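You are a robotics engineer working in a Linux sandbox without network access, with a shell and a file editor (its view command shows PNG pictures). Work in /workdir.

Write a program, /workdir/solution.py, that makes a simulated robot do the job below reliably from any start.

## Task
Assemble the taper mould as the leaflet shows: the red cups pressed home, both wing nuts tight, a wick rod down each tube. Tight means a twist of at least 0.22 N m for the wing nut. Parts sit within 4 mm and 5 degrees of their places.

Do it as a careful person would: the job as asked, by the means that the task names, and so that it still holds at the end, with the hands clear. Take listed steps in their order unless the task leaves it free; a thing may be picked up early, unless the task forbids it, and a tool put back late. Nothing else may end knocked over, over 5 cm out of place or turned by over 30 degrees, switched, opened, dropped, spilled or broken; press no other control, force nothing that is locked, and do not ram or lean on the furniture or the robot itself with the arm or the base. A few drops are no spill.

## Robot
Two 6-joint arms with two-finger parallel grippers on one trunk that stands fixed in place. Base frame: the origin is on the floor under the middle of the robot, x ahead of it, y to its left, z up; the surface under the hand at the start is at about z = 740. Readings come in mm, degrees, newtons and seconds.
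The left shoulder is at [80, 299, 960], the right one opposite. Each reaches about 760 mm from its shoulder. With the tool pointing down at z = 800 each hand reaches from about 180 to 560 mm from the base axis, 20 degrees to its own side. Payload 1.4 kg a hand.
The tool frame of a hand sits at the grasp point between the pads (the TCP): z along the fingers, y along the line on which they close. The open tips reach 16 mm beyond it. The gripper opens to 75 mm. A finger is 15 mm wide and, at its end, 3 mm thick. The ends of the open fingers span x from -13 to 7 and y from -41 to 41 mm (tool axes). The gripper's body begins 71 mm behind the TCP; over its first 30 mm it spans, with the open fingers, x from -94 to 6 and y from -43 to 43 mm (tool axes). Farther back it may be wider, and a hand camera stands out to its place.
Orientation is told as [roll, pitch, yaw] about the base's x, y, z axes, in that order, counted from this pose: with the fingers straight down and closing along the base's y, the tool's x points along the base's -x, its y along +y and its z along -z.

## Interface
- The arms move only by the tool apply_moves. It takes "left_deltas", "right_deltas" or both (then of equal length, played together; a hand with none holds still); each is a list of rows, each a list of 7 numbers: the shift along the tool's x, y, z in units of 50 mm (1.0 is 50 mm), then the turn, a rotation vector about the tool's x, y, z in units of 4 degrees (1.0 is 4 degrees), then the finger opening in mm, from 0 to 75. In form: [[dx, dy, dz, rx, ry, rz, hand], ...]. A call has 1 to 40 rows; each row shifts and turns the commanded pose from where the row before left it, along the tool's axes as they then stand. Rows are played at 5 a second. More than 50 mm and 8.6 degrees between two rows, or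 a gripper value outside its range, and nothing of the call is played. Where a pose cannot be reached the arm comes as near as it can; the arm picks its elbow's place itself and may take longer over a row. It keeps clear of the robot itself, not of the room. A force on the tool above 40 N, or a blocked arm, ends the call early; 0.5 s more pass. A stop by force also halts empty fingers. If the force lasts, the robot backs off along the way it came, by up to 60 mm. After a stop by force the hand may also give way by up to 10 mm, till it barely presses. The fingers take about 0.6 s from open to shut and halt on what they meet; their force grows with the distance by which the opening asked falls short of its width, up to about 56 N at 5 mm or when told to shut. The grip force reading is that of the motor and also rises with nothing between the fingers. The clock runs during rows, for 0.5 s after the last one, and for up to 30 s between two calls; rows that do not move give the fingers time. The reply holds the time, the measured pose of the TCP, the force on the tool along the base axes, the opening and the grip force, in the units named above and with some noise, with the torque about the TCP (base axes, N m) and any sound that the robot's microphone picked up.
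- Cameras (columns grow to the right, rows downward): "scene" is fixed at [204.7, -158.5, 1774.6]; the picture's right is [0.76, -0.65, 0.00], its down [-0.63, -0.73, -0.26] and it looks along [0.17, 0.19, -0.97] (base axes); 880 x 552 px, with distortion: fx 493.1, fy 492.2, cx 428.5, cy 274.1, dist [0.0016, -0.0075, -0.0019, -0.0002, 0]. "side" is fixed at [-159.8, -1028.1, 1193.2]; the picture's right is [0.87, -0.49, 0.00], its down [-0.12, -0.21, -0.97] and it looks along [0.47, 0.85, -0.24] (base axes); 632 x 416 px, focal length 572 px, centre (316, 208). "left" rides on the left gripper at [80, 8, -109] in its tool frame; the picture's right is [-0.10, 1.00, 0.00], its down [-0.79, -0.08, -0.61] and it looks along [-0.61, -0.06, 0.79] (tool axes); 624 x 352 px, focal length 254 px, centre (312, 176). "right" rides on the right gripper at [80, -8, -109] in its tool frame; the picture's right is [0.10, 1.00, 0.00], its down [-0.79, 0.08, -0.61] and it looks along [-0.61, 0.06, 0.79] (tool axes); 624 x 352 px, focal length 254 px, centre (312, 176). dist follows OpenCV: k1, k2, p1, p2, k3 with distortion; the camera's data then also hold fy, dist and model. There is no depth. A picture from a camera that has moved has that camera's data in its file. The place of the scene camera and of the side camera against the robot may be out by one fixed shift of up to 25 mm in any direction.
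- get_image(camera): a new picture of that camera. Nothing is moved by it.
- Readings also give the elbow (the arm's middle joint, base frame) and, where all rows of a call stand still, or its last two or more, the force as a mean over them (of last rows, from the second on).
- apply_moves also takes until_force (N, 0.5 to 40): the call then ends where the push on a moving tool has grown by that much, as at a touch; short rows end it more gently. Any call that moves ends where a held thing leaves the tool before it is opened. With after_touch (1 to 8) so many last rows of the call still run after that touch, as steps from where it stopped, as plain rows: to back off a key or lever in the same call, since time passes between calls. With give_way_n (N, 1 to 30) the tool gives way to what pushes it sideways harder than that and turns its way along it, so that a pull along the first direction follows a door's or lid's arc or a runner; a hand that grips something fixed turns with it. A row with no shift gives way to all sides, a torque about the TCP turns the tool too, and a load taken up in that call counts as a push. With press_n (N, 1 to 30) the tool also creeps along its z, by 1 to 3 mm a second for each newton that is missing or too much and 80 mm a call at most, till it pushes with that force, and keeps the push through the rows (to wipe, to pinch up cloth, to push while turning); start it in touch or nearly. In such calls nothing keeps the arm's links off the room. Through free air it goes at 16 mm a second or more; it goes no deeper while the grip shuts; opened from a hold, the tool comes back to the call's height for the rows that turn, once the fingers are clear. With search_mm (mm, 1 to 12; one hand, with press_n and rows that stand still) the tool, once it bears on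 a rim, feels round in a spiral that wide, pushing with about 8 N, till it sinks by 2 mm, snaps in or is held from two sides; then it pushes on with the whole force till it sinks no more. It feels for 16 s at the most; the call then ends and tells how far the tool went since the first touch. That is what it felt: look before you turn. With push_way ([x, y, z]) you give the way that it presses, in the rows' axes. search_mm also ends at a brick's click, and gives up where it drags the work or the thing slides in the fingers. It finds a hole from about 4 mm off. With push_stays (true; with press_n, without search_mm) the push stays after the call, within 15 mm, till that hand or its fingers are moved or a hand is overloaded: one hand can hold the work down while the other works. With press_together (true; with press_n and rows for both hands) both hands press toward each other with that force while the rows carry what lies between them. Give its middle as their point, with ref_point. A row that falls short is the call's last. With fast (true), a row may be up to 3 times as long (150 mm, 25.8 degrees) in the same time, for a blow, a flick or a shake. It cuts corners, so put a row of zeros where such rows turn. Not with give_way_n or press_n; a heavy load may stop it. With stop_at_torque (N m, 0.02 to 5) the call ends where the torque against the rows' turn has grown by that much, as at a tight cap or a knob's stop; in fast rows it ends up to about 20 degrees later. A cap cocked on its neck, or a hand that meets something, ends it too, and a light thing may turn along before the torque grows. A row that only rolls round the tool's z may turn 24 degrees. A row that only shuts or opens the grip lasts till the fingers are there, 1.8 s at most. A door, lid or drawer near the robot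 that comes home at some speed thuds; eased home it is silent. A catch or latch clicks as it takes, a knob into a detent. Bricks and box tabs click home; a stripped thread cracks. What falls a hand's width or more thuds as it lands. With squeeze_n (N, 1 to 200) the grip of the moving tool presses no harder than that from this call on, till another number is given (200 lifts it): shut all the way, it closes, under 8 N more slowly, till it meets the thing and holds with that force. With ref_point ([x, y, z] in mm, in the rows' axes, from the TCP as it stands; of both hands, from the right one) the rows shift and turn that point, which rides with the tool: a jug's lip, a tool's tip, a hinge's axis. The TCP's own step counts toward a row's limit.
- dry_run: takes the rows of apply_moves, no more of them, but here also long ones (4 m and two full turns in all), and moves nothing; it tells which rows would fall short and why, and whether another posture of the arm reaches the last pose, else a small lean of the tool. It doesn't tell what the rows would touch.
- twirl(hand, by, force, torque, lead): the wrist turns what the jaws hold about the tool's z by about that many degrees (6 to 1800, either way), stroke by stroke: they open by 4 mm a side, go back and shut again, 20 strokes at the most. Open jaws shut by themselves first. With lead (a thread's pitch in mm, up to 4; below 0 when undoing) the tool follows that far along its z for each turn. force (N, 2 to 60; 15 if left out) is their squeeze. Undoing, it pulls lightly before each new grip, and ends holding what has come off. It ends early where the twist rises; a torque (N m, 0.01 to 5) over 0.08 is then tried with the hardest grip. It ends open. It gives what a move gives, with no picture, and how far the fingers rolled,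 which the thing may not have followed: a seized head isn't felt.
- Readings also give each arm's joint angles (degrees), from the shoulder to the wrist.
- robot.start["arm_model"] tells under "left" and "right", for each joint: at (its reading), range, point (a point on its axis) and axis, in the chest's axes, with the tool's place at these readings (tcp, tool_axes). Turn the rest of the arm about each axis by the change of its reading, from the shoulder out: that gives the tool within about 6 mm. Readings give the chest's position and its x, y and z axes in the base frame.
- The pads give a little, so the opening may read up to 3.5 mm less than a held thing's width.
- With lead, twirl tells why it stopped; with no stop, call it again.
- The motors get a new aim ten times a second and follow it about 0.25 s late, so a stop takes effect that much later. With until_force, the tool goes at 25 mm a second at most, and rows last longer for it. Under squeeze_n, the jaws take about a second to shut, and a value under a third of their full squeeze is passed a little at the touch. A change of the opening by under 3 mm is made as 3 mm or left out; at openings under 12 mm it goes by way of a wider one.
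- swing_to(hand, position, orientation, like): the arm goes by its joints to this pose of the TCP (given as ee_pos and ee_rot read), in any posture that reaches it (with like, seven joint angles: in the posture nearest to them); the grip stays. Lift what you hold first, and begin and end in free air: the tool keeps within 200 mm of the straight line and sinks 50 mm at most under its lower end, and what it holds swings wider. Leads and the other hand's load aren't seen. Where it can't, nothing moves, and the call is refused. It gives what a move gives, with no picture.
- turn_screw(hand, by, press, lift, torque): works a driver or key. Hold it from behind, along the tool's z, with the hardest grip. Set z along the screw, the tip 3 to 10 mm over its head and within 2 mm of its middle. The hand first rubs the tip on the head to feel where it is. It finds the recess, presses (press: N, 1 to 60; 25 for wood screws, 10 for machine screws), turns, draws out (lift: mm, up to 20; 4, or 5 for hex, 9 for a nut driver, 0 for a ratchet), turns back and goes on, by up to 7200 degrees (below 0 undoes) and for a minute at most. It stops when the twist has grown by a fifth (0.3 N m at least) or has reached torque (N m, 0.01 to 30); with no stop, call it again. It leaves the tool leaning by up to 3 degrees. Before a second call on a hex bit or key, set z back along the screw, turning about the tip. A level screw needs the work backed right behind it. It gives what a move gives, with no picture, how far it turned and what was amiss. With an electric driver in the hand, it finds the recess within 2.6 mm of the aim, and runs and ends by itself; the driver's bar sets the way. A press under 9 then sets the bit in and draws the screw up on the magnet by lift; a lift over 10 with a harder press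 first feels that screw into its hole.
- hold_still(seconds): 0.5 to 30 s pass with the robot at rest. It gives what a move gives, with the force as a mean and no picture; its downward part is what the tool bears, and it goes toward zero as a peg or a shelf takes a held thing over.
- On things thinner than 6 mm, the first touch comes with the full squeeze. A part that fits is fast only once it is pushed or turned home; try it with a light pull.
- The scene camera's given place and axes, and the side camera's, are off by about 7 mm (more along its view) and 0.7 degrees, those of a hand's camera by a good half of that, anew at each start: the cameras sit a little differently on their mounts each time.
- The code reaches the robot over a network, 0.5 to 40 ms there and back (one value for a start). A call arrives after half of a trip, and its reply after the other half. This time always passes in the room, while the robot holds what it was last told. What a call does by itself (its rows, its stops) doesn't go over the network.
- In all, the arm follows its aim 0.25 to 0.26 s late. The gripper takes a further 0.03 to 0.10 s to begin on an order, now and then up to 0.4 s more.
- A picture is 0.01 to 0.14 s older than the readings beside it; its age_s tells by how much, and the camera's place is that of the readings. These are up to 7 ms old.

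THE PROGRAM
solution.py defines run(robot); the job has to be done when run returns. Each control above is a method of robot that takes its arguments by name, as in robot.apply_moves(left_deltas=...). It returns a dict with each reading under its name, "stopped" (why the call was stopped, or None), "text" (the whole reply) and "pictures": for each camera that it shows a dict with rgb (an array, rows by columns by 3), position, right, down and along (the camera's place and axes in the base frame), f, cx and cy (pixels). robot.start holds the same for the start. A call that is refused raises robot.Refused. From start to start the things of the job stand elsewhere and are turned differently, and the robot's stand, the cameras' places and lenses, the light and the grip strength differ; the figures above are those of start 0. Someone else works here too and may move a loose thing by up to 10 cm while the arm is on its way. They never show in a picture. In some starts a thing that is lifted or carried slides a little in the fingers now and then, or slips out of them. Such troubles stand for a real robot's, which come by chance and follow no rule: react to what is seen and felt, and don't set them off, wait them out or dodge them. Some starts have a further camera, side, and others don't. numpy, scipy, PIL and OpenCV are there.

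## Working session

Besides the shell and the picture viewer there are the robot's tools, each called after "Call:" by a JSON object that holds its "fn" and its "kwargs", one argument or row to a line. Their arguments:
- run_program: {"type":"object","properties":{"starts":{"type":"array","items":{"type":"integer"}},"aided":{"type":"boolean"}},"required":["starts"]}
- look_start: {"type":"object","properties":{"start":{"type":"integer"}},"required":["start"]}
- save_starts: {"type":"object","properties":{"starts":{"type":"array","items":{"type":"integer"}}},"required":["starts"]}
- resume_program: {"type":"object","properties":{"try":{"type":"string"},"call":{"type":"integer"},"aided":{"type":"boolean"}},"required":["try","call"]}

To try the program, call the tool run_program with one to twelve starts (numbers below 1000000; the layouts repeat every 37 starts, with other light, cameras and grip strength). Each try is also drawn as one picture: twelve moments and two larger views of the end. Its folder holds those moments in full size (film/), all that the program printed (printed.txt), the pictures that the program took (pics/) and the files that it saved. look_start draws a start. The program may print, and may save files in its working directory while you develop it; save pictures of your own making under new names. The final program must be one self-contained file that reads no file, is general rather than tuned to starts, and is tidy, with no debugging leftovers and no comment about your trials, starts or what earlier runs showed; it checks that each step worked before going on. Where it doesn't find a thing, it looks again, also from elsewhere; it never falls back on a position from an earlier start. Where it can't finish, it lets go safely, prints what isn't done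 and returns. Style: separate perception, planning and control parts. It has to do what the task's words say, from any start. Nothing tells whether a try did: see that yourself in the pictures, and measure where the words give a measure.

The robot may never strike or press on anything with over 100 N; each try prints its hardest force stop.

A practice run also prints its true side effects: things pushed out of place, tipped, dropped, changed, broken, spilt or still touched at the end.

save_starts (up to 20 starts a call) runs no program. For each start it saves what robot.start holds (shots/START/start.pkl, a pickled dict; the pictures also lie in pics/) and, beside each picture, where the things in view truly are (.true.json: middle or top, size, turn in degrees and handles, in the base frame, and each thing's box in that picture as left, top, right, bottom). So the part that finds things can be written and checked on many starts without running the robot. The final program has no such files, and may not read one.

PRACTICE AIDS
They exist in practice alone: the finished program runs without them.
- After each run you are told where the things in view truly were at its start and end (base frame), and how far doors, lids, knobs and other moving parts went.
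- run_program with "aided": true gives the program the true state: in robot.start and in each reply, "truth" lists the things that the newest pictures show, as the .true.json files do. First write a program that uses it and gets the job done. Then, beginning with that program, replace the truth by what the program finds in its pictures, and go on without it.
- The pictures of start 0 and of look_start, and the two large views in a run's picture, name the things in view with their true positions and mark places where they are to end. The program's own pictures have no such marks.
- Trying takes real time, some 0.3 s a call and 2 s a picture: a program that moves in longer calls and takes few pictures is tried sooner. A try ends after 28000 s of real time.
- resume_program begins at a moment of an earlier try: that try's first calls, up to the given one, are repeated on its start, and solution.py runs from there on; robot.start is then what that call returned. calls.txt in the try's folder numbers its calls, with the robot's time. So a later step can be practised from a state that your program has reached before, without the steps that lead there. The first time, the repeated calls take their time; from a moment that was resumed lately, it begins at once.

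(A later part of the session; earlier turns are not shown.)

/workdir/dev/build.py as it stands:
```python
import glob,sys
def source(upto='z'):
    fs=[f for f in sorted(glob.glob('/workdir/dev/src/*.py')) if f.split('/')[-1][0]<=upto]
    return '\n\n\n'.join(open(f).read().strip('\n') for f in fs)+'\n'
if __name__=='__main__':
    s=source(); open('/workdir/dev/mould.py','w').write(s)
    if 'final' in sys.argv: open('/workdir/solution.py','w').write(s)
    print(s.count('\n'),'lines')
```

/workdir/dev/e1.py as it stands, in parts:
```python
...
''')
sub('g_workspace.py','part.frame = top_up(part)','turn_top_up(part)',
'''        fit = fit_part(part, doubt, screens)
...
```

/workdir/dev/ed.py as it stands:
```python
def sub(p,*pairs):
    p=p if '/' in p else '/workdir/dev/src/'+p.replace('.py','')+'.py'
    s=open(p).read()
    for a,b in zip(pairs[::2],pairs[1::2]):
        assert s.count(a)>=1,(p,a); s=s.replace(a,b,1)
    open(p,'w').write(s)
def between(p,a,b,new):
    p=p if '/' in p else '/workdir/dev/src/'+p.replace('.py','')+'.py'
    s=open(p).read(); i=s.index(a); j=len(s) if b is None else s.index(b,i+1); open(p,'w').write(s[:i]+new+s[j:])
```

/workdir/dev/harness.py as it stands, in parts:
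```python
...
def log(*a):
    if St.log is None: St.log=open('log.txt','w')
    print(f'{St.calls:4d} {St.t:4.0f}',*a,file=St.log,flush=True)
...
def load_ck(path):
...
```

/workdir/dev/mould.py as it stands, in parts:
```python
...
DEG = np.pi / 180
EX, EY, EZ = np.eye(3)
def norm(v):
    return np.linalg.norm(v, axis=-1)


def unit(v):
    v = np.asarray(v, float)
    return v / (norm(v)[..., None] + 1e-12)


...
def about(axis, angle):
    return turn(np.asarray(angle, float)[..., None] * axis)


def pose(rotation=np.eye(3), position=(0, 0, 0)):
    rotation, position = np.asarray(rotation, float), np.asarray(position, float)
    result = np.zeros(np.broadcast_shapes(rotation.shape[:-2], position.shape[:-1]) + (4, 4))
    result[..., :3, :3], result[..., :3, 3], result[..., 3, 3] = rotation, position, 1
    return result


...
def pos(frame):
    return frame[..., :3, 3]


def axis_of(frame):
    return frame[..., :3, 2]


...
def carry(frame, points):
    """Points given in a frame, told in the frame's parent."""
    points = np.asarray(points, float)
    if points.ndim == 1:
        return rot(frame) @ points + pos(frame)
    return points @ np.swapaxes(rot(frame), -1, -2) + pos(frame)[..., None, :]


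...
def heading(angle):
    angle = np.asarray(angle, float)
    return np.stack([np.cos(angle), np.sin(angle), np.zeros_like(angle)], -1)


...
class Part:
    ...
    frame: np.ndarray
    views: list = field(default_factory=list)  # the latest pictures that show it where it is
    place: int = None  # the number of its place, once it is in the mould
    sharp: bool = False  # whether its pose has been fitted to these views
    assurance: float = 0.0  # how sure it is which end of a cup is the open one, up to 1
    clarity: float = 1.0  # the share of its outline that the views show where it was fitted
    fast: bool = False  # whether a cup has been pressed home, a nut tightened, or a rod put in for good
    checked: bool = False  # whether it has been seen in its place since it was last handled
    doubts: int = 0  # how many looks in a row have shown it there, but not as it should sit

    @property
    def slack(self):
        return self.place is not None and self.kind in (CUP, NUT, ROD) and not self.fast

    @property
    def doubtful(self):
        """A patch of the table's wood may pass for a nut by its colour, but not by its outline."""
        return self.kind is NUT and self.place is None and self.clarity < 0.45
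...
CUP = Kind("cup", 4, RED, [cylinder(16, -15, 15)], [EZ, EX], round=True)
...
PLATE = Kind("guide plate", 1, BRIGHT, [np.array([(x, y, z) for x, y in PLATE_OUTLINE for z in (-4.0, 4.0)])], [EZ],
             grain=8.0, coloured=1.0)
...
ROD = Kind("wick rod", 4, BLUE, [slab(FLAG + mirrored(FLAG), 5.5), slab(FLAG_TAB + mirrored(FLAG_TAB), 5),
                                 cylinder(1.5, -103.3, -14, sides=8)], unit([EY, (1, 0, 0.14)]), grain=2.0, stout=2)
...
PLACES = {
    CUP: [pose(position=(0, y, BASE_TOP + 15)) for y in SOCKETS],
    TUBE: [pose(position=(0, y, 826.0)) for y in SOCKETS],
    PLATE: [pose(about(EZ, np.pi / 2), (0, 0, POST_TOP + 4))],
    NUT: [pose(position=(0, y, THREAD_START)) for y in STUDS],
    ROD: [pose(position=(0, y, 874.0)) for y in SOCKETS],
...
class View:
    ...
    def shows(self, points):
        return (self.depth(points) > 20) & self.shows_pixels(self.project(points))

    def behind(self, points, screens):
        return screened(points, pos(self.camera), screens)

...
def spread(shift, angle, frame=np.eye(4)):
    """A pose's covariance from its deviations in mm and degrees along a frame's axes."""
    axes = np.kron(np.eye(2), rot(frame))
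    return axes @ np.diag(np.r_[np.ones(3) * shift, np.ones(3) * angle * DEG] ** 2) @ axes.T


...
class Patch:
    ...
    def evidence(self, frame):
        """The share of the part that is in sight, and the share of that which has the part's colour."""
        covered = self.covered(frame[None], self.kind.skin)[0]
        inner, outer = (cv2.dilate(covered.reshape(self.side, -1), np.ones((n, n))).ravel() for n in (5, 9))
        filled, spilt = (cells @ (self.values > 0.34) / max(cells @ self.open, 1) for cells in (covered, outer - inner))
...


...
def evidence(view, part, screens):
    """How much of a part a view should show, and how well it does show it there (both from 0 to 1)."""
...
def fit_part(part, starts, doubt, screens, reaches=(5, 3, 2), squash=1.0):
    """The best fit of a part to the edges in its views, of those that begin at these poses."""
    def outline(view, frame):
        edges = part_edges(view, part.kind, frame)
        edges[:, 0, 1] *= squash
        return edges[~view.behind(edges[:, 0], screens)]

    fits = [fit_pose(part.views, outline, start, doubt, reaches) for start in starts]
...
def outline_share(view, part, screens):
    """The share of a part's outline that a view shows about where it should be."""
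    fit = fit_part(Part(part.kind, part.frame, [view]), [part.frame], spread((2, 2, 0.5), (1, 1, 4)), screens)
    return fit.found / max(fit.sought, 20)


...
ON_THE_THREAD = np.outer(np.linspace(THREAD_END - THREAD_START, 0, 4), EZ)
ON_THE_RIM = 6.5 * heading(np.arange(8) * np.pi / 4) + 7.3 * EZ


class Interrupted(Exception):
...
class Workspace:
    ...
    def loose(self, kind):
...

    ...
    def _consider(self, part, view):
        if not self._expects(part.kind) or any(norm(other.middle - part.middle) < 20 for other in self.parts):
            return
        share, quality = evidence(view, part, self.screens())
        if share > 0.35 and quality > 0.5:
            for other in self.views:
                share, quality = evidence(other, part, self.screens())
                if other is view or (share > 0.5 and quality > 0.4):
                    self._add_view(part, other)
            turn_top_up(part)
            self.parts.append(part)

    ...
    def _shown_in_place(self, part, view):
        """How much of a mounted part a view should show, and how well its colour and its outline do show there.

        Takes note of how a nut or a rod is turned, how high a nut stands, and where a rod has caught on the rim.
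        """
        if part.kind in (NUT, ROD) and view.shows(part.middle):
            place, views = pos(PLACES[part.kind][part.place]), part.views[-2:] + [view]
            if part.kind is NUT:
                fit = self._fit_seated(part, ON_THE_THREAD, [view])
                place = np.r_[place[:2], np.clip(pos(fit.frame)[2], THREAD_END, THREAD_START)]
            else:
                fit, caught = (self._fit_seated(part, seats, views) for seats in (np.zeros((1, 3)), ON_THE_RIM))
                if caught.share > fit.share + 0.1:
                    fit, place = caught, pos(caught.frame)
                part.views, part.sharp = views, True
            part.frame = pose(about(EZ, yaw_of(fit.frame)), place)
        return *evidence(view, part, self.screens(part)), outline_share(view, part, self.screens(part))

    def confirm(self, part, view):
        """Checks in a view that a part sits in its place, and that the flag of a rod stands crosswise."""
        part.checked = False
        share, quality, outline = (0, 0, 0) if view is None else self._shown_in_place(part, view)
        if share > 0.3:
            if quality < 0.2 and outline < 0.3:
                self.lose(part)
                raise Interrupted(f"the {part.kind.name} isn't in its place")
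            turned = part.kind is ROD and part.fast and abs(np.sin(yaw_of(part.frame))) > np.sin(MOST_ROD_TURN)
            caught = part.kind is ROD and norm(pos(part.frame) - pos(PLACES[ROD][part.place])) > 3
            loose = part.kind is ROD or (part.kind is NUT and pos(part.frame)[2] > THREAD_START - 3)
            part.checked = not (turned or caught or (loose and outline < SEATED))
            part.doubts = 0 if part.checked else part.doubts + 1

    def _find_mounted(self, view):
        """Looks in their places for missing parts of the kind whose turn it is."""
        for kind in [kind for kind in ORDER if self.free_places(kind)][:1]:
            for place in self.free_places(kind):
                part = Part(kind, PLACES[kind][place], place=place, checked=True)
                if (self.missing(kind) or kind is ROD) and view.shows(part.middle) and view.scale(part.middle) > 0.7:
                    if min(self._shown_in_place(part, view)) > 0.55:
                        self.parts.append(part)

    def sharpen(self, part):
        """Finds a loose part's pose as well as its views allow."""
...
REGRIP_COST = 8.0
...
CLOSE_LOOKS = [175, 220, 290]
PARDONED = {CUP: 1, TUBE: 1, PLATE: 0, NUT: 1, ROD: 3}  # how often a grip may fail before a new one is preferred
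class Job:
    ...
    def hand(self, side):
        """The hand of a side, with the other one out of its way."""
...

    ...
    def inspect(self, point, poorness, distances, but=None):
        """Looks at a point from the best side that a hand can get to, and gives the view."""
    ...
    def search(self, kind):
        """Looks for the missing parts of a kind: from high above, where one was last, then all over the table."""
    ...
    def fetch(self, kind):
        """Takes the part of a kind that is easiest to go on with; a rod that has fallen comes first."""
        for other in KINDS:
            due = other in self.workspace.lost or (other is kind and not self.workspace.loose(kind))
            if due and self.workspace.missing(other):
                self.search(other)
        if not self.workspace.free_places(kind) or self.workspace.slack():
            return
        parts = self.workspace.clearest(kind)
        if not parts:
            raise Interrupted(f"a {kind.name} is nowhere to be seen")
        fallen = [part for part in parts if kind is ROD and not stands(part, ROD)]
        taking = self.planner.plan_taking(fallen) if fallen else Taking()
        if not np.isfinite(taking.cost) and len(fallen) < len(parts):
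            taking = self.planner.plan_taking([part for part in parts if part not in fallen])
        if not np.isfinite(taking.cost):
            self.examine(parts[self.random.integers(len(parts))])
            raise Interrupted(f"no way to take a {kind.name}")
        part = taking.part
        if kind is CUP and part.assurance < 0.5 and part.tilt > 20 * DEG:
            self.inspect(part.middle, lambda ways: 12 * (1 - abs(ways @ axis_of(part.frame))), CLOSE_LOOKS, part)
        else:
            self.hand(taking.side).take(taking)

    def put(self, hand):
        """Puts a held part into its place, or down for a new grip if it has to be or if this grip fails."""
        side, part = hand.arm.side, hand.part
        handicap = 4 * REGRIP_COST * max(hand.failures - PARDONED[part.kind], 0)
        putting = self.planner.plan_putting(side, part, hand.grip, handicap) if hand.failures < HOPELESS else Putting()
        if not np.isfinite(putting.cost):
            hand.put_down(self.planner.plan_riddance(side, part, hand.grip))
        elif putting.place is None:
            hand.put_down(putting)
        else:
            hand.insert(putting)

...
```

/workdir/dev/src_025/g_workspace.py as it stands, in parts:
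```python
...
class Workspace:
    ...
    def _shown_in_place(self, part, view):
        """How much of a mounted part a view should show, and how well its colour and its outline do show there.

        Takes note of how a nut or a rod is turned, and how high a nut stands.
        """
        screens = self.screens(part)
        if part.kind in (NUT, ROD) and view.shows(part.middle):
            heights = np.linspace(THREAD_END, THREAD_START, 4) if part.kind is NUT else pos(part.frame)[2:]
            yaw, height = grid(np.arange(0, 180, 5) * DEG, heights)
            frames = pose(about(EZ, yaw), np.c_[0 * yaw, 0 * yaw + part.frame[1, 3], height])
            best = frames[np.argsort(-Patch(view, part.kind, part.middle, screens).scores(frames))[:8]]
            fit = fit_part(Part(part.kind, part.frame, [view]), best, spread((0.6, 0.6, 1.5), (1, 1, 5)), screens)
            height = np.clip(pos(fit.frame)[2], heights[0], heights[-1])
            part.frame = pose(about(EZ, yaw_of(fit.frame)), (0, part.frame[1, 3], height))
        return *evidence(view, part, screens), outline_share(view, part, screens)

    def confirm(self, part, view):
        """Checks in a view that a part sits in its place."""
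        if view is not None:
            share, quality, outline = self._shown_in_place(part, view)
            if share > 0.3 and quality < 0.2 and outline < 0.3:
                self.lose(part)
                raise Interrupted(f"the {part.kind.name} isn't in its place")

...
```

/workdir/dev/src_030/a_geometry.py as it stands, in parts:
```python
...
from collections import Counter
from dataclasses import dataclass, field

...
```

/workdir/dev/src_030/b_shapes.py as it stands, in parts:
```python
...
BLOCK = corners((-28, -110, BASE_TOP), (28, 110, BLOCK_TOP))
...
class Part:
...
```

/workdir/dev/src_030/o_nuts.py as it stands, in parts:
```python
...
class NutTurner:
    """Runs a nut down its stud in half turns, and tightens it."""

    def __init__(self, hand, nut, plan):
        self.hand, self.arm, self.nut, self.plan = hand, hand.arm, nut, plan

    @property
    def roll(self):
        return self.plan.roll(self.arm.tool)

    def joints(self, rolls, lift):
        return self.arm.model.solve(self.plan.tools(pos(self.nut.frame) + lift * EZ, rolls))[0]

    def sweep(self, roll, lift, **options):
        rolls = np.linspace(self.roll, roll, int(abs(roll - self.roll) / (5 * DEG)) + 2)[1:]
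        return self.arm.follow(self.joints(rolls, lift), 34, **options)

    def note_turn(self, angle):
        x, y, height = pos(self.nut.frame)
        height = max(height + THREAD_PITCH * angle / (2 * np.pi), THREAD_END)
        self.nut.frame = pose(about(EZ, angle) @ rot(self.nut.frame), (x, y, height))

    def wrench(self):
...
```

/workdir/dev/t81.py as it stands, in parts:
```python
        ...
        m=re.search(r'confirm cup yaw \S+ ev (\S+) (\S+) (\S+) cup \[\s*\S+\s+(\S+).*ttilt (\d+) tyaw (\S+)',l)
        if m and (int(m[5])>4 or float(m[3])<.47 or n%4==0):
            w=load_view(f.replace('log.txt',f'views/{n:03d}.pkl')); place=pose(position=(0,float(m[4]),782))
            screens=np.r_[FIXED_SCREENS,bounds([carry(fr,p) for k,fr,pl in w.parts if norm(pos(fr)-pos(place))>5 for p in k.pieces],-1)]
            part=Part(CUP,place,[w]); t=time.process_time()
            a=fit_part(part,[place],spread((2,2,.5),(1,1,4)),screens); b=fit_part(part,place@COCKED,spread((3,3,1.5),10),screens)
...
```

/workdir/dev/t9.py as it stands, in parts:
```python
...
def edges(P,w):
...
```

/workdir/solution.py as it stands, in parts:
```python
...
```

View /workdir/tmp/a.png

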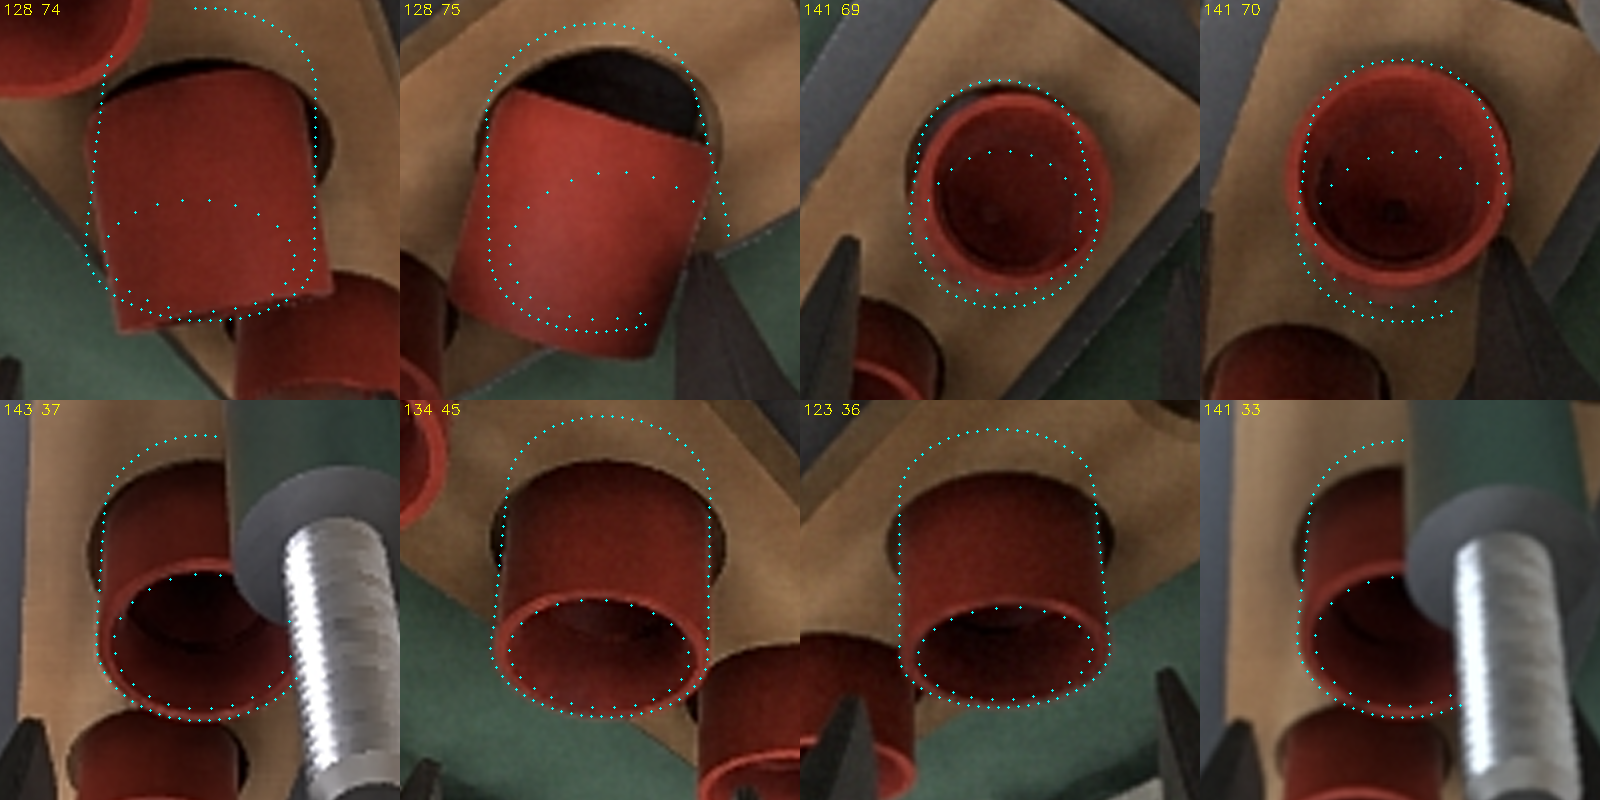

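```bash
cd /workdir/dev; grep -n "BLOCK" src/b_shapes.py; python3 - <<'EOF'
from ed import *
sub('f_parts','''        return edges[~view.behind(edges[:, 0], screens)]
''','''        in_socket = (edges[:, 0, 2] < BLOCK[:, 2].max()) & (part.place is not None)
        return edges[~view.behind(edges[:, 0], screens) & ~in_socket]
''','''    fit = fit_part(Part(part.kind, part.frame, [view]), [part.frame], spread((2, 2, 0.5), (1, 1, 4)), screens)
''','''    fit = fit_part(replace(part, views=[view]), [part.frame], spread((2, 2, 0.5), (1, 1, 4)), screens)
''')
EOF
grep -n "import" src/a_geometry.py; sed -i 's/from dataclasses import dataclass, field/from dataclasses import dataclass, field, replace/' src/a_geometry.py; python3 build.py; sed -i 's/part=Part(CUP,place,\[w\])/part=Part(CUP,place,[w],place=0)/; s/float(m\[3\])<.47 or n%4==0/float(m[3])<.52 or n%8==0/' t81.py; OMP_NUM_THREADS=1 python3 t81.py | sort -k10 | cut -c1-130
```

```text
54:TABLE_TOP, MAT_TOP, BASE_TOP, BLOCK_TOP, POST_TOP, STUD_TOP = 740.0, 753.0, 767.0, 777.0, 845.0, 871.0
60:BLOCK = corners((-28, -110, BASE_TOP), (28, 110, BLOCK_TOP))
8:import copy
9:from collections import Counter
10:from dataclasses import dataclass, field
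12:import cv2
13:import numpy as np
14:from scipy.spatial import ConvexHull
15:from scipy.spatial.transform import Rotation
2919 lines
128 74 ev 0.92 0.24 ttilt 32 -13 seated 21/76 0.28 cocked 60/79 0.76 [-0.1  1.5  4.2] tilt 28 az 94 cpu 0.3 <<<
134 37 ev 0.54 0.50 ttilt 0 153 seated 24/38 0.63 cocked 26/37 0.70 [ 0.4 -0.1  4.9] tilt 25 az -95 cpu 0.3 
141 70 ev 0.93 0.40 ttilt 39 155 seated 24/56 0.43 cocked 63/85 0.74 [-1.1  2.4  8. ] tilt 40 az 117 cpu 0.3 <<<
141 69 ev 1.00 0.33 ttilt 32 175 seated 24/63 0.38 cocked 62/83 0.75 [-1.1  1.5  8.3] tilt 29 az 111 cpu 0.3 <<<
141 33 ev 0.63 0.46 ttilt 0 163 seated 25/45 0.56 cocked 25/41 0.61 [-0.5  0.4  4.5] tilt 28 az 92 cpu 0.3 
139 44 ev 0.61 0.46 ttilt 0 -78 seated 28/42 0.67 cocked 30/46 0.65 [-0.4  0.6  4.8] tilt 29 az -62 cpu 0.3 
129 48 ev 0.70 0.51 ttilt 0 94 seated 28/49 0.57 cocked 31/46 0.67 [0.6 0.4 4.7] tilt 34 az 94 cpu 0.3 <<<
143 37 ev 0.74 0.36 ttilt 0 -13 seated 29/55 0.53 cocked 33/50 0.66 [-1.   1.1  4.3] tilt 21 az 87 cpu 0.3 <<<
128 33 ev 0.73 0.49 ttilt 0 -176 seated 34/50 0.68 cocked 32/45 0.71 [0.7 0.6 4.7] tilt 34 az -95 cpu 0.3 
123 40 ev 0.87 0.53 ttilt 0 -26 seated 39/50 0.78 cocked 52/66 0.79 [-0.1  0.1  4.1] tilt 21 az 10 cpu 0.3 
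143 39 ev 0.99 0.46 ttilt 0 -2 seated 41/72 0.57 cocked 48/77 0.62 [-0.5 -0.5  4.6] tilt 32 az -51 cpu 0.3 
128 42 ev 0.93 0.48 ttilt 0 88 seated 42/71 0.59 cocked 51/72 0.71 [-0.2 -0.4  4.6] tilt 24 az -35 cpu 0.3 <<<
141 24 ev 1.00 0.64 ttilt 0 25 seated 44/66 0.67 cocked 59/94 0.63 [ 0.  -1.1  6.1] tilt 49 az -149 cpu 0.3 
129 48 ev 0.99 0.46 ttilt 0 78 seated 44/72 0.61 cocked 51/74 0.69 [-0.6  1.1  4.8] tilt 30 az 52 cpu 0.3 
134 45 ev 0.91 0.45 ttilt 0 -13 seated 44/73 0.60 cocked 51/76 0.67 [-0.3  1.2  4.5] tilt 25 az 34 cpu 0.3 
128 34 ev 0.93 0.49 ttilt 0 -31 seated 46/71 0.65 cocked 51/74 0.69 [-0.3 -0.3  4.6] tilt 27 az -36 cpu 0.3 
140 62 ev 0.93 0.49 ttilt 0 41 seated 46/71 0.65 cocked 51/76 0.67 [0.2 0.5 5. ] tilt 27 az -62 cpu 0.3 
135 24 ev 1.00 0.59 ttilt 0 -125 seated 48/67 0.72 cocked 56/95 0.59 [0.4 0.5 5.7] tilt 50 az 117 cpu 0.3 
143 48 ev 1.00 0.62 ttilt 0 129 seated 48/68 0.71 cocked 62/97 0.64 [-0.7 -0.5  5.8] tilt 48 az -66 cpu 0.3 
129 36 ev 0.94 0.50 ttilt 0 -57 seated 48/70 0.69 cocked 48/70 0.69 [-0.2 -0.7  4.4] tilt 26 az -33 cpu 0.3 
142 48 ev 1.00 0.66 ttilt 0 -46 seated 49/66 0.74 cocked 60/95 0.63 [ 0.3 -0.4  5.8] tilt 47 az -116 cpu 0.3 
141 32 ev 1.00 0.50 ttilt 0 180 seated 49/71 0.69 cocked 52/76 0.68 [-0.4 -0.8  4.4] tilt 31 az -51 cpu 0.3 
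139 48 ev 0.92 0.56 ttilt 0 18 seated 49/73 0.67 cocked 53/74 0.72 [-0.3  0.9  5. ] tilt 25 az 66 cpu 0.3 
123 36 ev 0.93 0.46 ttilt 0 79 seated 50/71 0.70 cocked 45/70 0.64 [-0.3 -0.2  4.8] tilt 24 az -32 cpu 0.3 
124 32 ev 0.82 0.57 ttilt 0 30 seated 50/72 0.69 cocked 41/72 0.57 [-0.1  0.3  4.6] tilt 30 az -55 cpu 0.3 
123 36 ev 0.94 0.49 ttilt 0 57 seated 50/72 0.69 cocked 43/71 0.61 [-0.1  0.5  4.9] tilt 23 az -71 cpu 0.3 
124 33 ev 0.93 0.50 ttilt 0 30 seated 50/72 0.69 cocked 49/72 0.68 [0.  1.6 4.4] tilt 24 az 30 cpu 0.3 
124 34 ev 0.94 0.50 ttilt 0 30 seated 52/70 0.74 cocked 52/73 0.71 [-0.1  0.9  4.2] tilt 26 az 31 cpu 0.3 
128 24 ev 0.98 0.71 ttilt 0 93 seated 53/61 0.87 cocked 50/86 0.58 [-0.9 -0.3  5.9] tilt 48 az -93 cpu 0.3 
141 48 ev 1.00 0.61 ttilt 0 -94 seated 53/66 0.80 cocked 63/93 0.68 [-0.2 -0.6  6. ] tilt 50 az -113 cpu 0.3 
140 32 ev 1.00 0.59 ttilt 0 129 seated 53/69 0.77 cocked 67/98 0.68 [0.7 0.  6.1] tilt 46 az -61 cpu 0.3 
140 40 ev 1.00 0.55 ttilt 0 -60 seated 53/71 0.75 cocked 51/76 0.67 [-0.2  0.7  4.5] tilt 31 az 20 cpu 0.3 
141 40 ev 0.93 0.52 ttilt 0 -158 seated 54/71 0.76 cocked 49/69 0.71 [-0.1  0.3  4.6] tilt 24 az 24 cpu 0.3 
135 48 ev 0.94 0.66 ttilt 0 38 seated 56/69 0.81 cocked 50/69 0.72 [-0.7 -0.9  4.3] tilt 27 az -79 cpu 0.3 
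143 32 ev 0.93 0.60 ttilt 0 74 seated 58/72 0.81 cocked 52/73 0.71 [-0.4  0.6  4.6] tilt 28 az 25 cpu 0.3 
128 75 ev 0.93 0.12 ttilt 59 -130 seated 6/61 0.10 cocked 38/87 0.44 [-0.3 -2.   5.9] tilt 26 az -80 cpu 0.3 <<<
```

```bash
cd /workdir/dev; python3 - <<'EOF'
from ed import *
sub('f_parts','BLOCK[:, 2].max()) & (part','BLOCK_TOP) & (part')
sub('g_workspace','''ON_THE_RIM = 6.5 * heading(np.arange(8) * np.pi / 4) + 7.3 * EZ
''','''ON_THE_RIM = 6.5 * heading(np.arange(8) * np.pi / 4) + 7.3 * EZ
COCKED = pose(about(EZ, np.arange(24) * 30 * DEG) @ about(EX, np.repeat([30, 50], 12) * DEG), 5 * EZ)
''','''        Takes note of how a nut or a rod is turned, how high a nut stands, and where a rod has caught on the rim.
        """
''','''        Takes note of how a nut or a rod is turned, how high a nut stands, and how a cup or a rod has caught on a rim.
        """
        screens = self.screens(part)
        if part.kind is CUP and not part.fast and view.shows(part.middle):
            seated = replace(part, frame=PLACES[CUP][part.place], views=[view])
            cocked = fit_part(seated, seated.frame @ COCKED, spread((3, 3, 1.5), 10), screens)
            part.frame = cocked.frame if cocked.share > outline_share(view, seated, screens) + 0.22 else seated.frame
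''','''        return *evidence(view, part, self.screens(part)), outline_share(view, part, self.screens(part))''','''        return *evidence(view, part, screens), outline_share(view, part, screens)''',
'''            caught = part.kind is ROD and norm(pos(part.frame) - pos(PLACES[ROD][part.place])) > 3''','''            caught = part.kind in (CUP, ROD) and norm(pos(part.frame) - pos(PLACES[part.kind][part.place])) > 3''')
EOF
python3 build.py; cat lg.sh; grep -n "TAKE.*plate" ../runs/030_start134/log.txt | head -3; awk '/TAKE.*plate/{f=1} f{print substr($0,1,175); n++} n>62{exit}' ../runs/030_start134/log.txt | grep -v "checkpoint\|planned"
```

```text
2925 lines
#!/bin/bash
# lg.sh run from to [pattern]
grep -E "${4:-sunk|pressed|settled|INTERR|!!|PUT|TAKE|let go|held|Error}" /workdir/runs/$1/log.txt | sed -E 's/cpu[0-9.]+ //; s/ M \[[^]]*\]//; s/ tyaw -?[0-9]+//; s/ n=[0-9]+//; s/ +/ /g; s/\[ /[/g' | awk -v a=$2 -v b=$3 '$1>=a && $1<=b' | cut -c1-${W:-165}
297: 356  744 TAKE right plate [126.7   0.2 770.7] tilt 0 err [-0.3  0.2 -0.3] ttilt 0 tyaw -90 cost 19.6 slant 27 open 30
314: 373  778 TAKE right plate [-120.4   74.2  757. ] tilt 0 err [ 3.6 -1.8  0. ] ttilt 0 tyaw -90 cost 4.6 slant 8 open 60
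348: 403  848 TAKE right plate [  77.6 -129.5  781. ] tilt 0 cost 16.4 slant 14 open 61
 356  744 TAKE right plate [126.7   0.2 770.7] tilt 0 err [-0.3  0.2 -0.3] ttilt 0 tyaw -90 cost 19.6 slant 27 open 30
 358  750   look89 r 109/114 s1 m[-0.2 -0.   0.1] cpu0.2 n=00124
 358  750   revised plate [127.   -0.4 770.6] tilt 0 err [-0.  -0.4 -0.4] ttilt 0 tyaw -90
 360  751   look90 r 57/62 s1 m[-0.3  0.   0.2] cpu0.1 n=00124
 360  751   revised plate [127.1  -0.6 770.5] tilt 0 err [ 0.1 -0.6 -0.5] ttilt 0 tyaw -90
 363  758   settled [-0.6 -0.3  0.8] tcp [108.  -29.5 794.3] sl 27 F [ 0.7  0.2 -0.2] M [-4  2 -1] w 30.1 g 0
 364  762   sunk [0.3 1.6 2.9] tcp [108.9 -27.6 776.4] sl 27 F [-0.3  0.1 -0.8] M [ 0  0 -1] w 30.1 g 0
 365  763  took tcp [108.6 -27.8 776. ] sl 27 F [-4.  -2.1  0.8] M [ 9 -5  3] w 12.9 g 36
 366  763   look91 r 22/25 s0 m[-0. -0.  0.] cpu0.1 hf 49/105 s4 d[-0.6 -0.1  1.4 -1.3  0.8  0.2] held plate [126.5  -0.6 770.2] tilt 0 err [-1.5 -0.6 -0.8] ttilt 0 tyaw -90 n
 367  765  PUT Nonew cost 14.0 cpu1.3 [-120.    75.   763.6] slant 11
 369  770   look92 r 57/65 s1 m[-0.2  0.  -0. ] cpu0.2 hf 71/107 s5 d[ 0.  0. -0.  0.  0.  0.] held plate [-121.    70.8  788. ] tilt 19 err [ 1.  -1.2 -1. ] ttilt 19 tyaw -89
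 370  773   settled [-3.5 -1.6 -1.6] tcp [-140.1   46.   784.3] sl 10 F [-0.5 -0.3 -1.1] M [-3  4 -1] w 12.9 g 36
 371  776   sunk [-0.4 -0.8  2.2] tcp [-137.    46.9  775.6] sl 11 F [-0.9  0.1  3. ] M [  9 -11  -2] w 12.9 g 36
 372  777   let go plate [-120.4   74.2  763.2] tilt 18 err [ 3.6 -1.8  6.2] ttilt 0 tyaw -90 tcp [-136.    48.   775.6] sl 11 F [0.2 0.8 0.1] M [-5  2  3] w 24.0 g 0
 373  778 TAKE right plate [-120.4   74.2  757. ] tilt 0 err [ 3.6 -1.8  0. ] ttilt 0 tyaw -90 cost 4.6 slant 8 open 60
 375  781   look93 r 83/114 s5 m[0.2 0.4 0. ] cpu0.1 n=00124
 375  781   revised plate [-124.2   75.   757.1] tilt 0 err [-0.2 -1.   0.1] ttilt 0 tyaw -90
 377  783   look94 r 66/94 s1 m[-0.  -0.2 -0.1] cpu0.1 n=00124
 377  783   revised plate [-124.1   74.9  756.9] tilt 0 err [-0.1 -1.1 -0.1] ttilt 0 tyaw -90
 380  789   settled [ 0.7 -0.4 -0.8] tcp [-123.5   76.3  785.3] sl 8 F [-0.3  0.   0.7] M [ 1 -3 -2] w 59.8 g 0
 381  793   sunk [1.3 2.5 2.8] tcp [-122.9   79.1  769. ] sl 7 F [0.6 2.7 3.1] M [ 3 -6  6] w 59.8 g 0
 382  794  took tcp [-126.1   78.7  769.3] sl 7 F [0.8 2.2 1.6] M [-4  7 -2] w 43.7 g 42
 383  794   look95 r 30/32 s3 m[ 0. -0.  0.] cpu0.1 hf 92/137 s0 d[-0.   0.   0.4  0.1  0.9  0.1] held plate [-126.1   74.9  756.9] tilt 0 err [ 0.9 -1.1 -0.1] ttilt 0 tyaw -9
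 384  796  PUT 0 cost 2.4 cpu0.0 [  0.   0. 849.] slant 8
 386  804   look96 r 55/57 s0 m[0.2 0.  0. ] cpu0.2 hf 83/140 s8 d[ 0. -0.  0.  0.  0.  0.] held plate [ -1.1  -0.  876.1] tilt 1 err [-0.1  1.   3.1] ttilt 0 tyaw 90 n=00024
 390  813    !! stopped in row 3 (right hand): the held thing left the tool; the commanded pose is now the measured one
 390  813 INTERR Trying again: stopped in row 3 (right hand): the held thing left the tool; the commanded pose is now the measured one.
 391  814   LOSE plate [ -0.8  -0.6 877. ] tilt 0 err [-0.8 -0.6 28. ] ttilt 0 tyaw 90
 396  828   look97 l 148/189 s2 m[-0.3 -0.2  0. ] cpu0.3 n=00024
 396  828  inspected [  0.  78. 826.]
 396  828   confirm tube yaw -30 ev 1.00 0.29 0.69 tube [  0.  78. 826.] tilt 0 err [0. 0. 0.] ttilt 0 tyaw 159
 399  841   look98 r 100/170 s0 m[ 0.  -0.  -0.1] cpu0.3 n=00024
 399  841  inspected [  0.  26. 826.]
 399  841   confirm tube yaw 30 ev 1.00 0.70 0.72 tube [  0.  26. 826.] tilt 0 err [0. 0. 0.] ttilt 0 tyaw -53
 401  844   look99 r 99/133 s2 m[-0.1 -0.3 -0. ] cpu0.4 n=00024
 401  844  inspected [  0. -78. 826.]
 401  844   confirm tube yaw -45 ev 1.00 0.45 0.55 tube [  0. -78. 826.] tilt 0 err [0. 0. 0.] ttilt 0 tyaw 26
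 403  848   confirm guide plate yaw 90 ev 0.42 0.81 1.00 plate [  0.   0. 849.] tilt 0 err [0. 0. 0.] ttilt 0 tyaw 90
 403  848   look100 r 204/206 s0 m[-0.1 -0.1  0. ] cpu0.8 n=00124
 403  848  inspected [  0. -26. 826.]
 403  848   confirm tube yaw 15 ev 1.00 0.95 0.91 tube [  0. -26. 826.] tilt 0 err [0. 0. 0.] ttilt 180 tyaw -105
 403  848 TAKE right plate [  77.6 -129.5  781. ] tilt 0 cost 16.4 slant 14 open 61
 405  854   look101 r 80/107 s3 m[-0.  -0.1  0.1] cpu0.2 n=00124
 405  854   revised plate [  77.6 -129.5  781. ] tilt 0
 407  855   look102 r 56/89 s0 m[ 0.1 -0.1  0. ] cpu0.2 n=00124
 407  855   revised plate [  77.6 -129.5  781. ] tilt 0
 410  862   settled [2.2 0.4 2. ] tcp [  77.2 -128.3  805.8] sl 14 F [1.2 0.2 0. ] M [-1  2  1] w 61.0 g 0
 411  865   sunk [-0.1 -1.   1.8] tcp [  75.  -129.8  788.6] sl 14 F [-0.5 -0.7  0.5] M [-2 -1 -1] w 61.0 g 0
 413  869   LOSE plate [  77.6 -129.5  781. ] tilt 0
 413  869 INTERR Trying again: the fingers shut to 0.0 mm on the guide plate.
 418  884   LOSE nut [   2.7 -233.9  760.4] tilt 95 err [-0.3  1.1  0.4] ttilt 119 tyaw -153
 418  884   look103 l 231/273 s3 m[-0.1  0.4  0.1] cpu0.6 n=00014
```

```bash
cd /workdir/dev; cat ../runs/0{28,29,30}_*/log.txt | grep "confirm guide" | awk '{print $9,$10,$11}' | sort | tr '\n' ';'; echo; cat > t83.py <<'EOF'
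from harness import *
import glob,re
for d in sorted(glob.glob('/workdir/runs/030_*')):
    L=open(d+'/log.txt').read().split('\n'); last=None; out=[]
    for l in L:
        m=re.search(r'checkpoint (\d+)',l)
        if m: last=m[1]
        if 'TAKE' in l and 'plate' in l and len(out)<5:
            job,_,_=load_ck(f'{d}/ck/{last}.pkl'); W=job.workspace
            for p in W.loose(PLATE):
                o=[round(outline_share(v,p,W.screens(p)),2) for v in p.views]
                W.sharpen(p); out.append(f'{p.clarity:.2f}{o}'+('' if 'err' in l else 'X'))
    print(d[-3:],*out)
EOF
OMP_NUM_THREADS=1 python3 t83.py
```

```text
0.32 0.46 0.67;0.33 0.20 0.66;0.38 0.58 0.71;0.39 0.37 0.68;0.40 0.39 0.71;0.40 0.55 0.69;0.42 0.62 0.74;0.42 0.69 0.59;0.42 0.81 1.00;0.47 0.56 0.76;0.47 0.68 0.70;0.48 0.63 0.77;0.48 0.69 0.74;0.54 0.62 0.51;0.56 0.54 0.56;0.56 0.64 0.63;0.56 0.66 0.72;0.57 0.62 0.65;0.61 0.61 0.70;
123 0.50[0.73, 0.75, 0.3] 0.50[0.73, 0.76, 0.26]
124 0.68[0.74, 0.69, 0.67] 0.73[0.65, 0.66, 0.82] 0.62[]
128
129 0.59[0.66, 0.65, 0.69] 0.59[]
134 0.63[0.63, 0.69, 0.63] 0.62[] 0.10[0.1]X 0.41[0.55]X 0.41[0.55]X
135 0.72[0.6, 0.74, 0.79] 0.63[]
139 0.72[0.78, 0.7, 0.61] 0.75[]
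140 0.62[0.72, 0.74, 0.61] 0.62[]
141 0.67[0.71, 0.65, 0.8]
142 0.69[0.69, 0.73, 0.65]
143 0.75[0.69, 0.75, 1.0] 0.75[]
147
```

```bash
cd /workdir/dev; python3 - <<'EOF'
from ed import *
sub('g_workspace','''        share, quality = evidence(view, part, self.screens())
        if share > 0.35 and quality > 0.5:
''','''        screens = self.screens()
        share, quality = evidence(view, part, screens)
        if share > 0.35 and quality > 0.5 and (part.kind is not PLATE or outline_share(view, part, screens) > 0.3):
''','''evidence(other, part, self.screens())''','''evidence(other, part, screens)''',
'''                    if min(self._shown_in_place(part, view)) > 0.55:
''','''                    share, quality, outline = self._shown_in_place(part, view)
                    if share > (0.3 if kind is PLATE else 0.55) and min(quality, outline) > 0.55:
''')
sub('b_shapes','''    doubts: int = 0  # how many looks in a row have shown it there, but not as it should sit
''','''    doubts: int = 0  # how many looks in a row have left it in doubt, or shown it sitting awry in its place
''','''    @property
    def middle(self):
        return carry(self.frame, self.kind.middle)
''','''    @property
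    def ambiguous(self):
        """Whether it is a lying cup whose open end isn't known yet."""
        return self.kind is CUP and self.assurance < 0.5 and self.tilt > 20 * DEG

    @property
    def middle(self):
        return carry(self.frame, self.kind.middle)
''')
sub('p_job','''        if kind is CUP and part.assurance < 0.5 and part.tilt > 20 * DEG:
            self.inspect(part.middle, lambda ways: 12 * (1 - abs(ways @ axis_of(part.frame))), CLOSE_LOOKS, part)
''','''        if part.ambiguous and part.doubts < 4:
            way = unit(axis_of(part.frame) + 0.2 * part.doubts * self.random.normal(size=3))
            part.doubts += 1
            self.inspect(part.middle, lambda ways: 12 * (1 - abs(ways @ way)), CLOSE_LOOKS, part)
''','''4 * REGRIP_COST * max(hand.failures - PARDONED[part.kind], 0)''','''4 * REGRIP_COST * max(hand.failures - PARDONED[part.kind], part.ambiguous)''')
EOF
python3 build.py; python3 undefined.py; awk 'length>120{print FILENAME": "FNR}' src/*.py; cat full.py; cat src/o_nuts.py
```

```text
2934 lines
undefined []
unused ['_', 'grip_force']
import sys
sys.path.insert(0,'/workdir/dev')
from harness import *
install()
def run(robot):
    robot=spy(robot)
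    go(Job(robot,look_for_board(robot)),True)
# ======================================================================================================
# Control: tightening a wing nut
# ======================================================================================================

SEATING_TORQUE, FINAL_TORQUE = 0.15, 0.48  # N m; the final one is as read, with the wrist's own friction
MOST_STROKES = 22


class NutTurner:
    """Runs a nut down its stud in half turns, and tightens it."""

    def __init__(self, hand, nut, plan):
        self.hand, self.arm, self.nut, self.plan = hand, hand.arm, nut, plan

    @property
    def roll(self):
        return self.plan.roll(self.arm.tool)

    def joints(self, rolls, lift):
        return self.arm.model.solve(self.plan.tools(pos(self.nut.frame) + lift * EZ, rolls))[0]

    def sweep(self, roll, lift, **options):
        rolls = np.linspace(self.roll, roll, int(abs(roll - self.roll) / (5 * DEG)) + 2)[1:]
        return self.arm.follow(self.joints(rolls, lift), 34, **options)

    def note_turn(self, angle):
        x, y, height = pos(self.nut.frame)
        height = max(height + THREAD_PITCH * angle / (2 * np.pi), THREAD_END)
        self.nut.frame = pose(about(EZ, angle) @ rot(self.nut.frame), (x, y, height))

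    def wrench(self):
        """Turns on in small steps with the hardest grip. Tells whether the nut became tight."""
        self.hand.shut(200)
        for roll in np.arange(self.roll, -SWEEP - 12 * DEG, -4 * DEG)[1:]:
            check(self.arm.play([self.joints(roll, -1.0) + self.arm.bias] * 3))
            if self.arm.moment[2] > FINAL_TORQUE:
                return True
        return False

    def stroke(self, squeeze):
        """Grips the nut, turns it as far as the wrist goes and lets go. Tells whether it is tight."""
        arm = self.arm
        if self.hand.shut(squeeze) < 10:
            arm.rest(opening=WING_ROOM)
            raise Interrupted("the fingers missed the nut on its stud")
        start, by_wings = self.roll, arm.width > 30
        seated = self.sweep(-SWEEP + 5 * DEG, -1.5, stop_at_torque=SEATING_TORQUE)
        tight = bool(seated) and not by_wings and self.wrench()
        self.note_turn(self.roll - start + (arm.width > 30) * np.pi / 2)
        check(arm.rest(opening=WING_ROOM))
        return tight

    def run(self):
        arm, nut, plan = self.arm, self.nut, self.plan
        self.hand.hover(plan.tools(pos(nut.frame), plan.first_roll(nut)), 25.0, WING_ROOM)
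        self.hand.workspace.confirm(nut, self.hand.observe())
        if abs(plan.first_roll(nut) - self.roll) > 10 * DEG:
            check(self.sweep(plan.first_roll(nut), 25.0))
        tool = plan.tools(pos(nut.frame), plan.first_roll(nut))
        arm.settle(shifted(tool, 16 * EZ), FINGERTIPS, tolerance=1.0, tries=2)
        arm.sink(shifted(tool, -1 * EZ), FINGERTIPS, step=3.0)
        for count in range(MOST_STROKES):
            if self.stroke(12 if count < 2 else 25):
                break
            check(self.sweep(plan.first_roll(nut), 0.5))
        else:
            raise Interrupted("the nut doesn't get tight")
        self.hand.rise(30)
        nut.frame[2, 3] = THREAD_END
        self.hand.workspace.confirm(nut, self.hand.observe())
        nut.fast = nut.frame[2, 3] < THREAD_END + 3
```

```bash
cd /workdir; cp dev/full.py solution.py; rm -rf dev/src_035; cp -r dev/src dev/src_035
```

```text
(no output)
```

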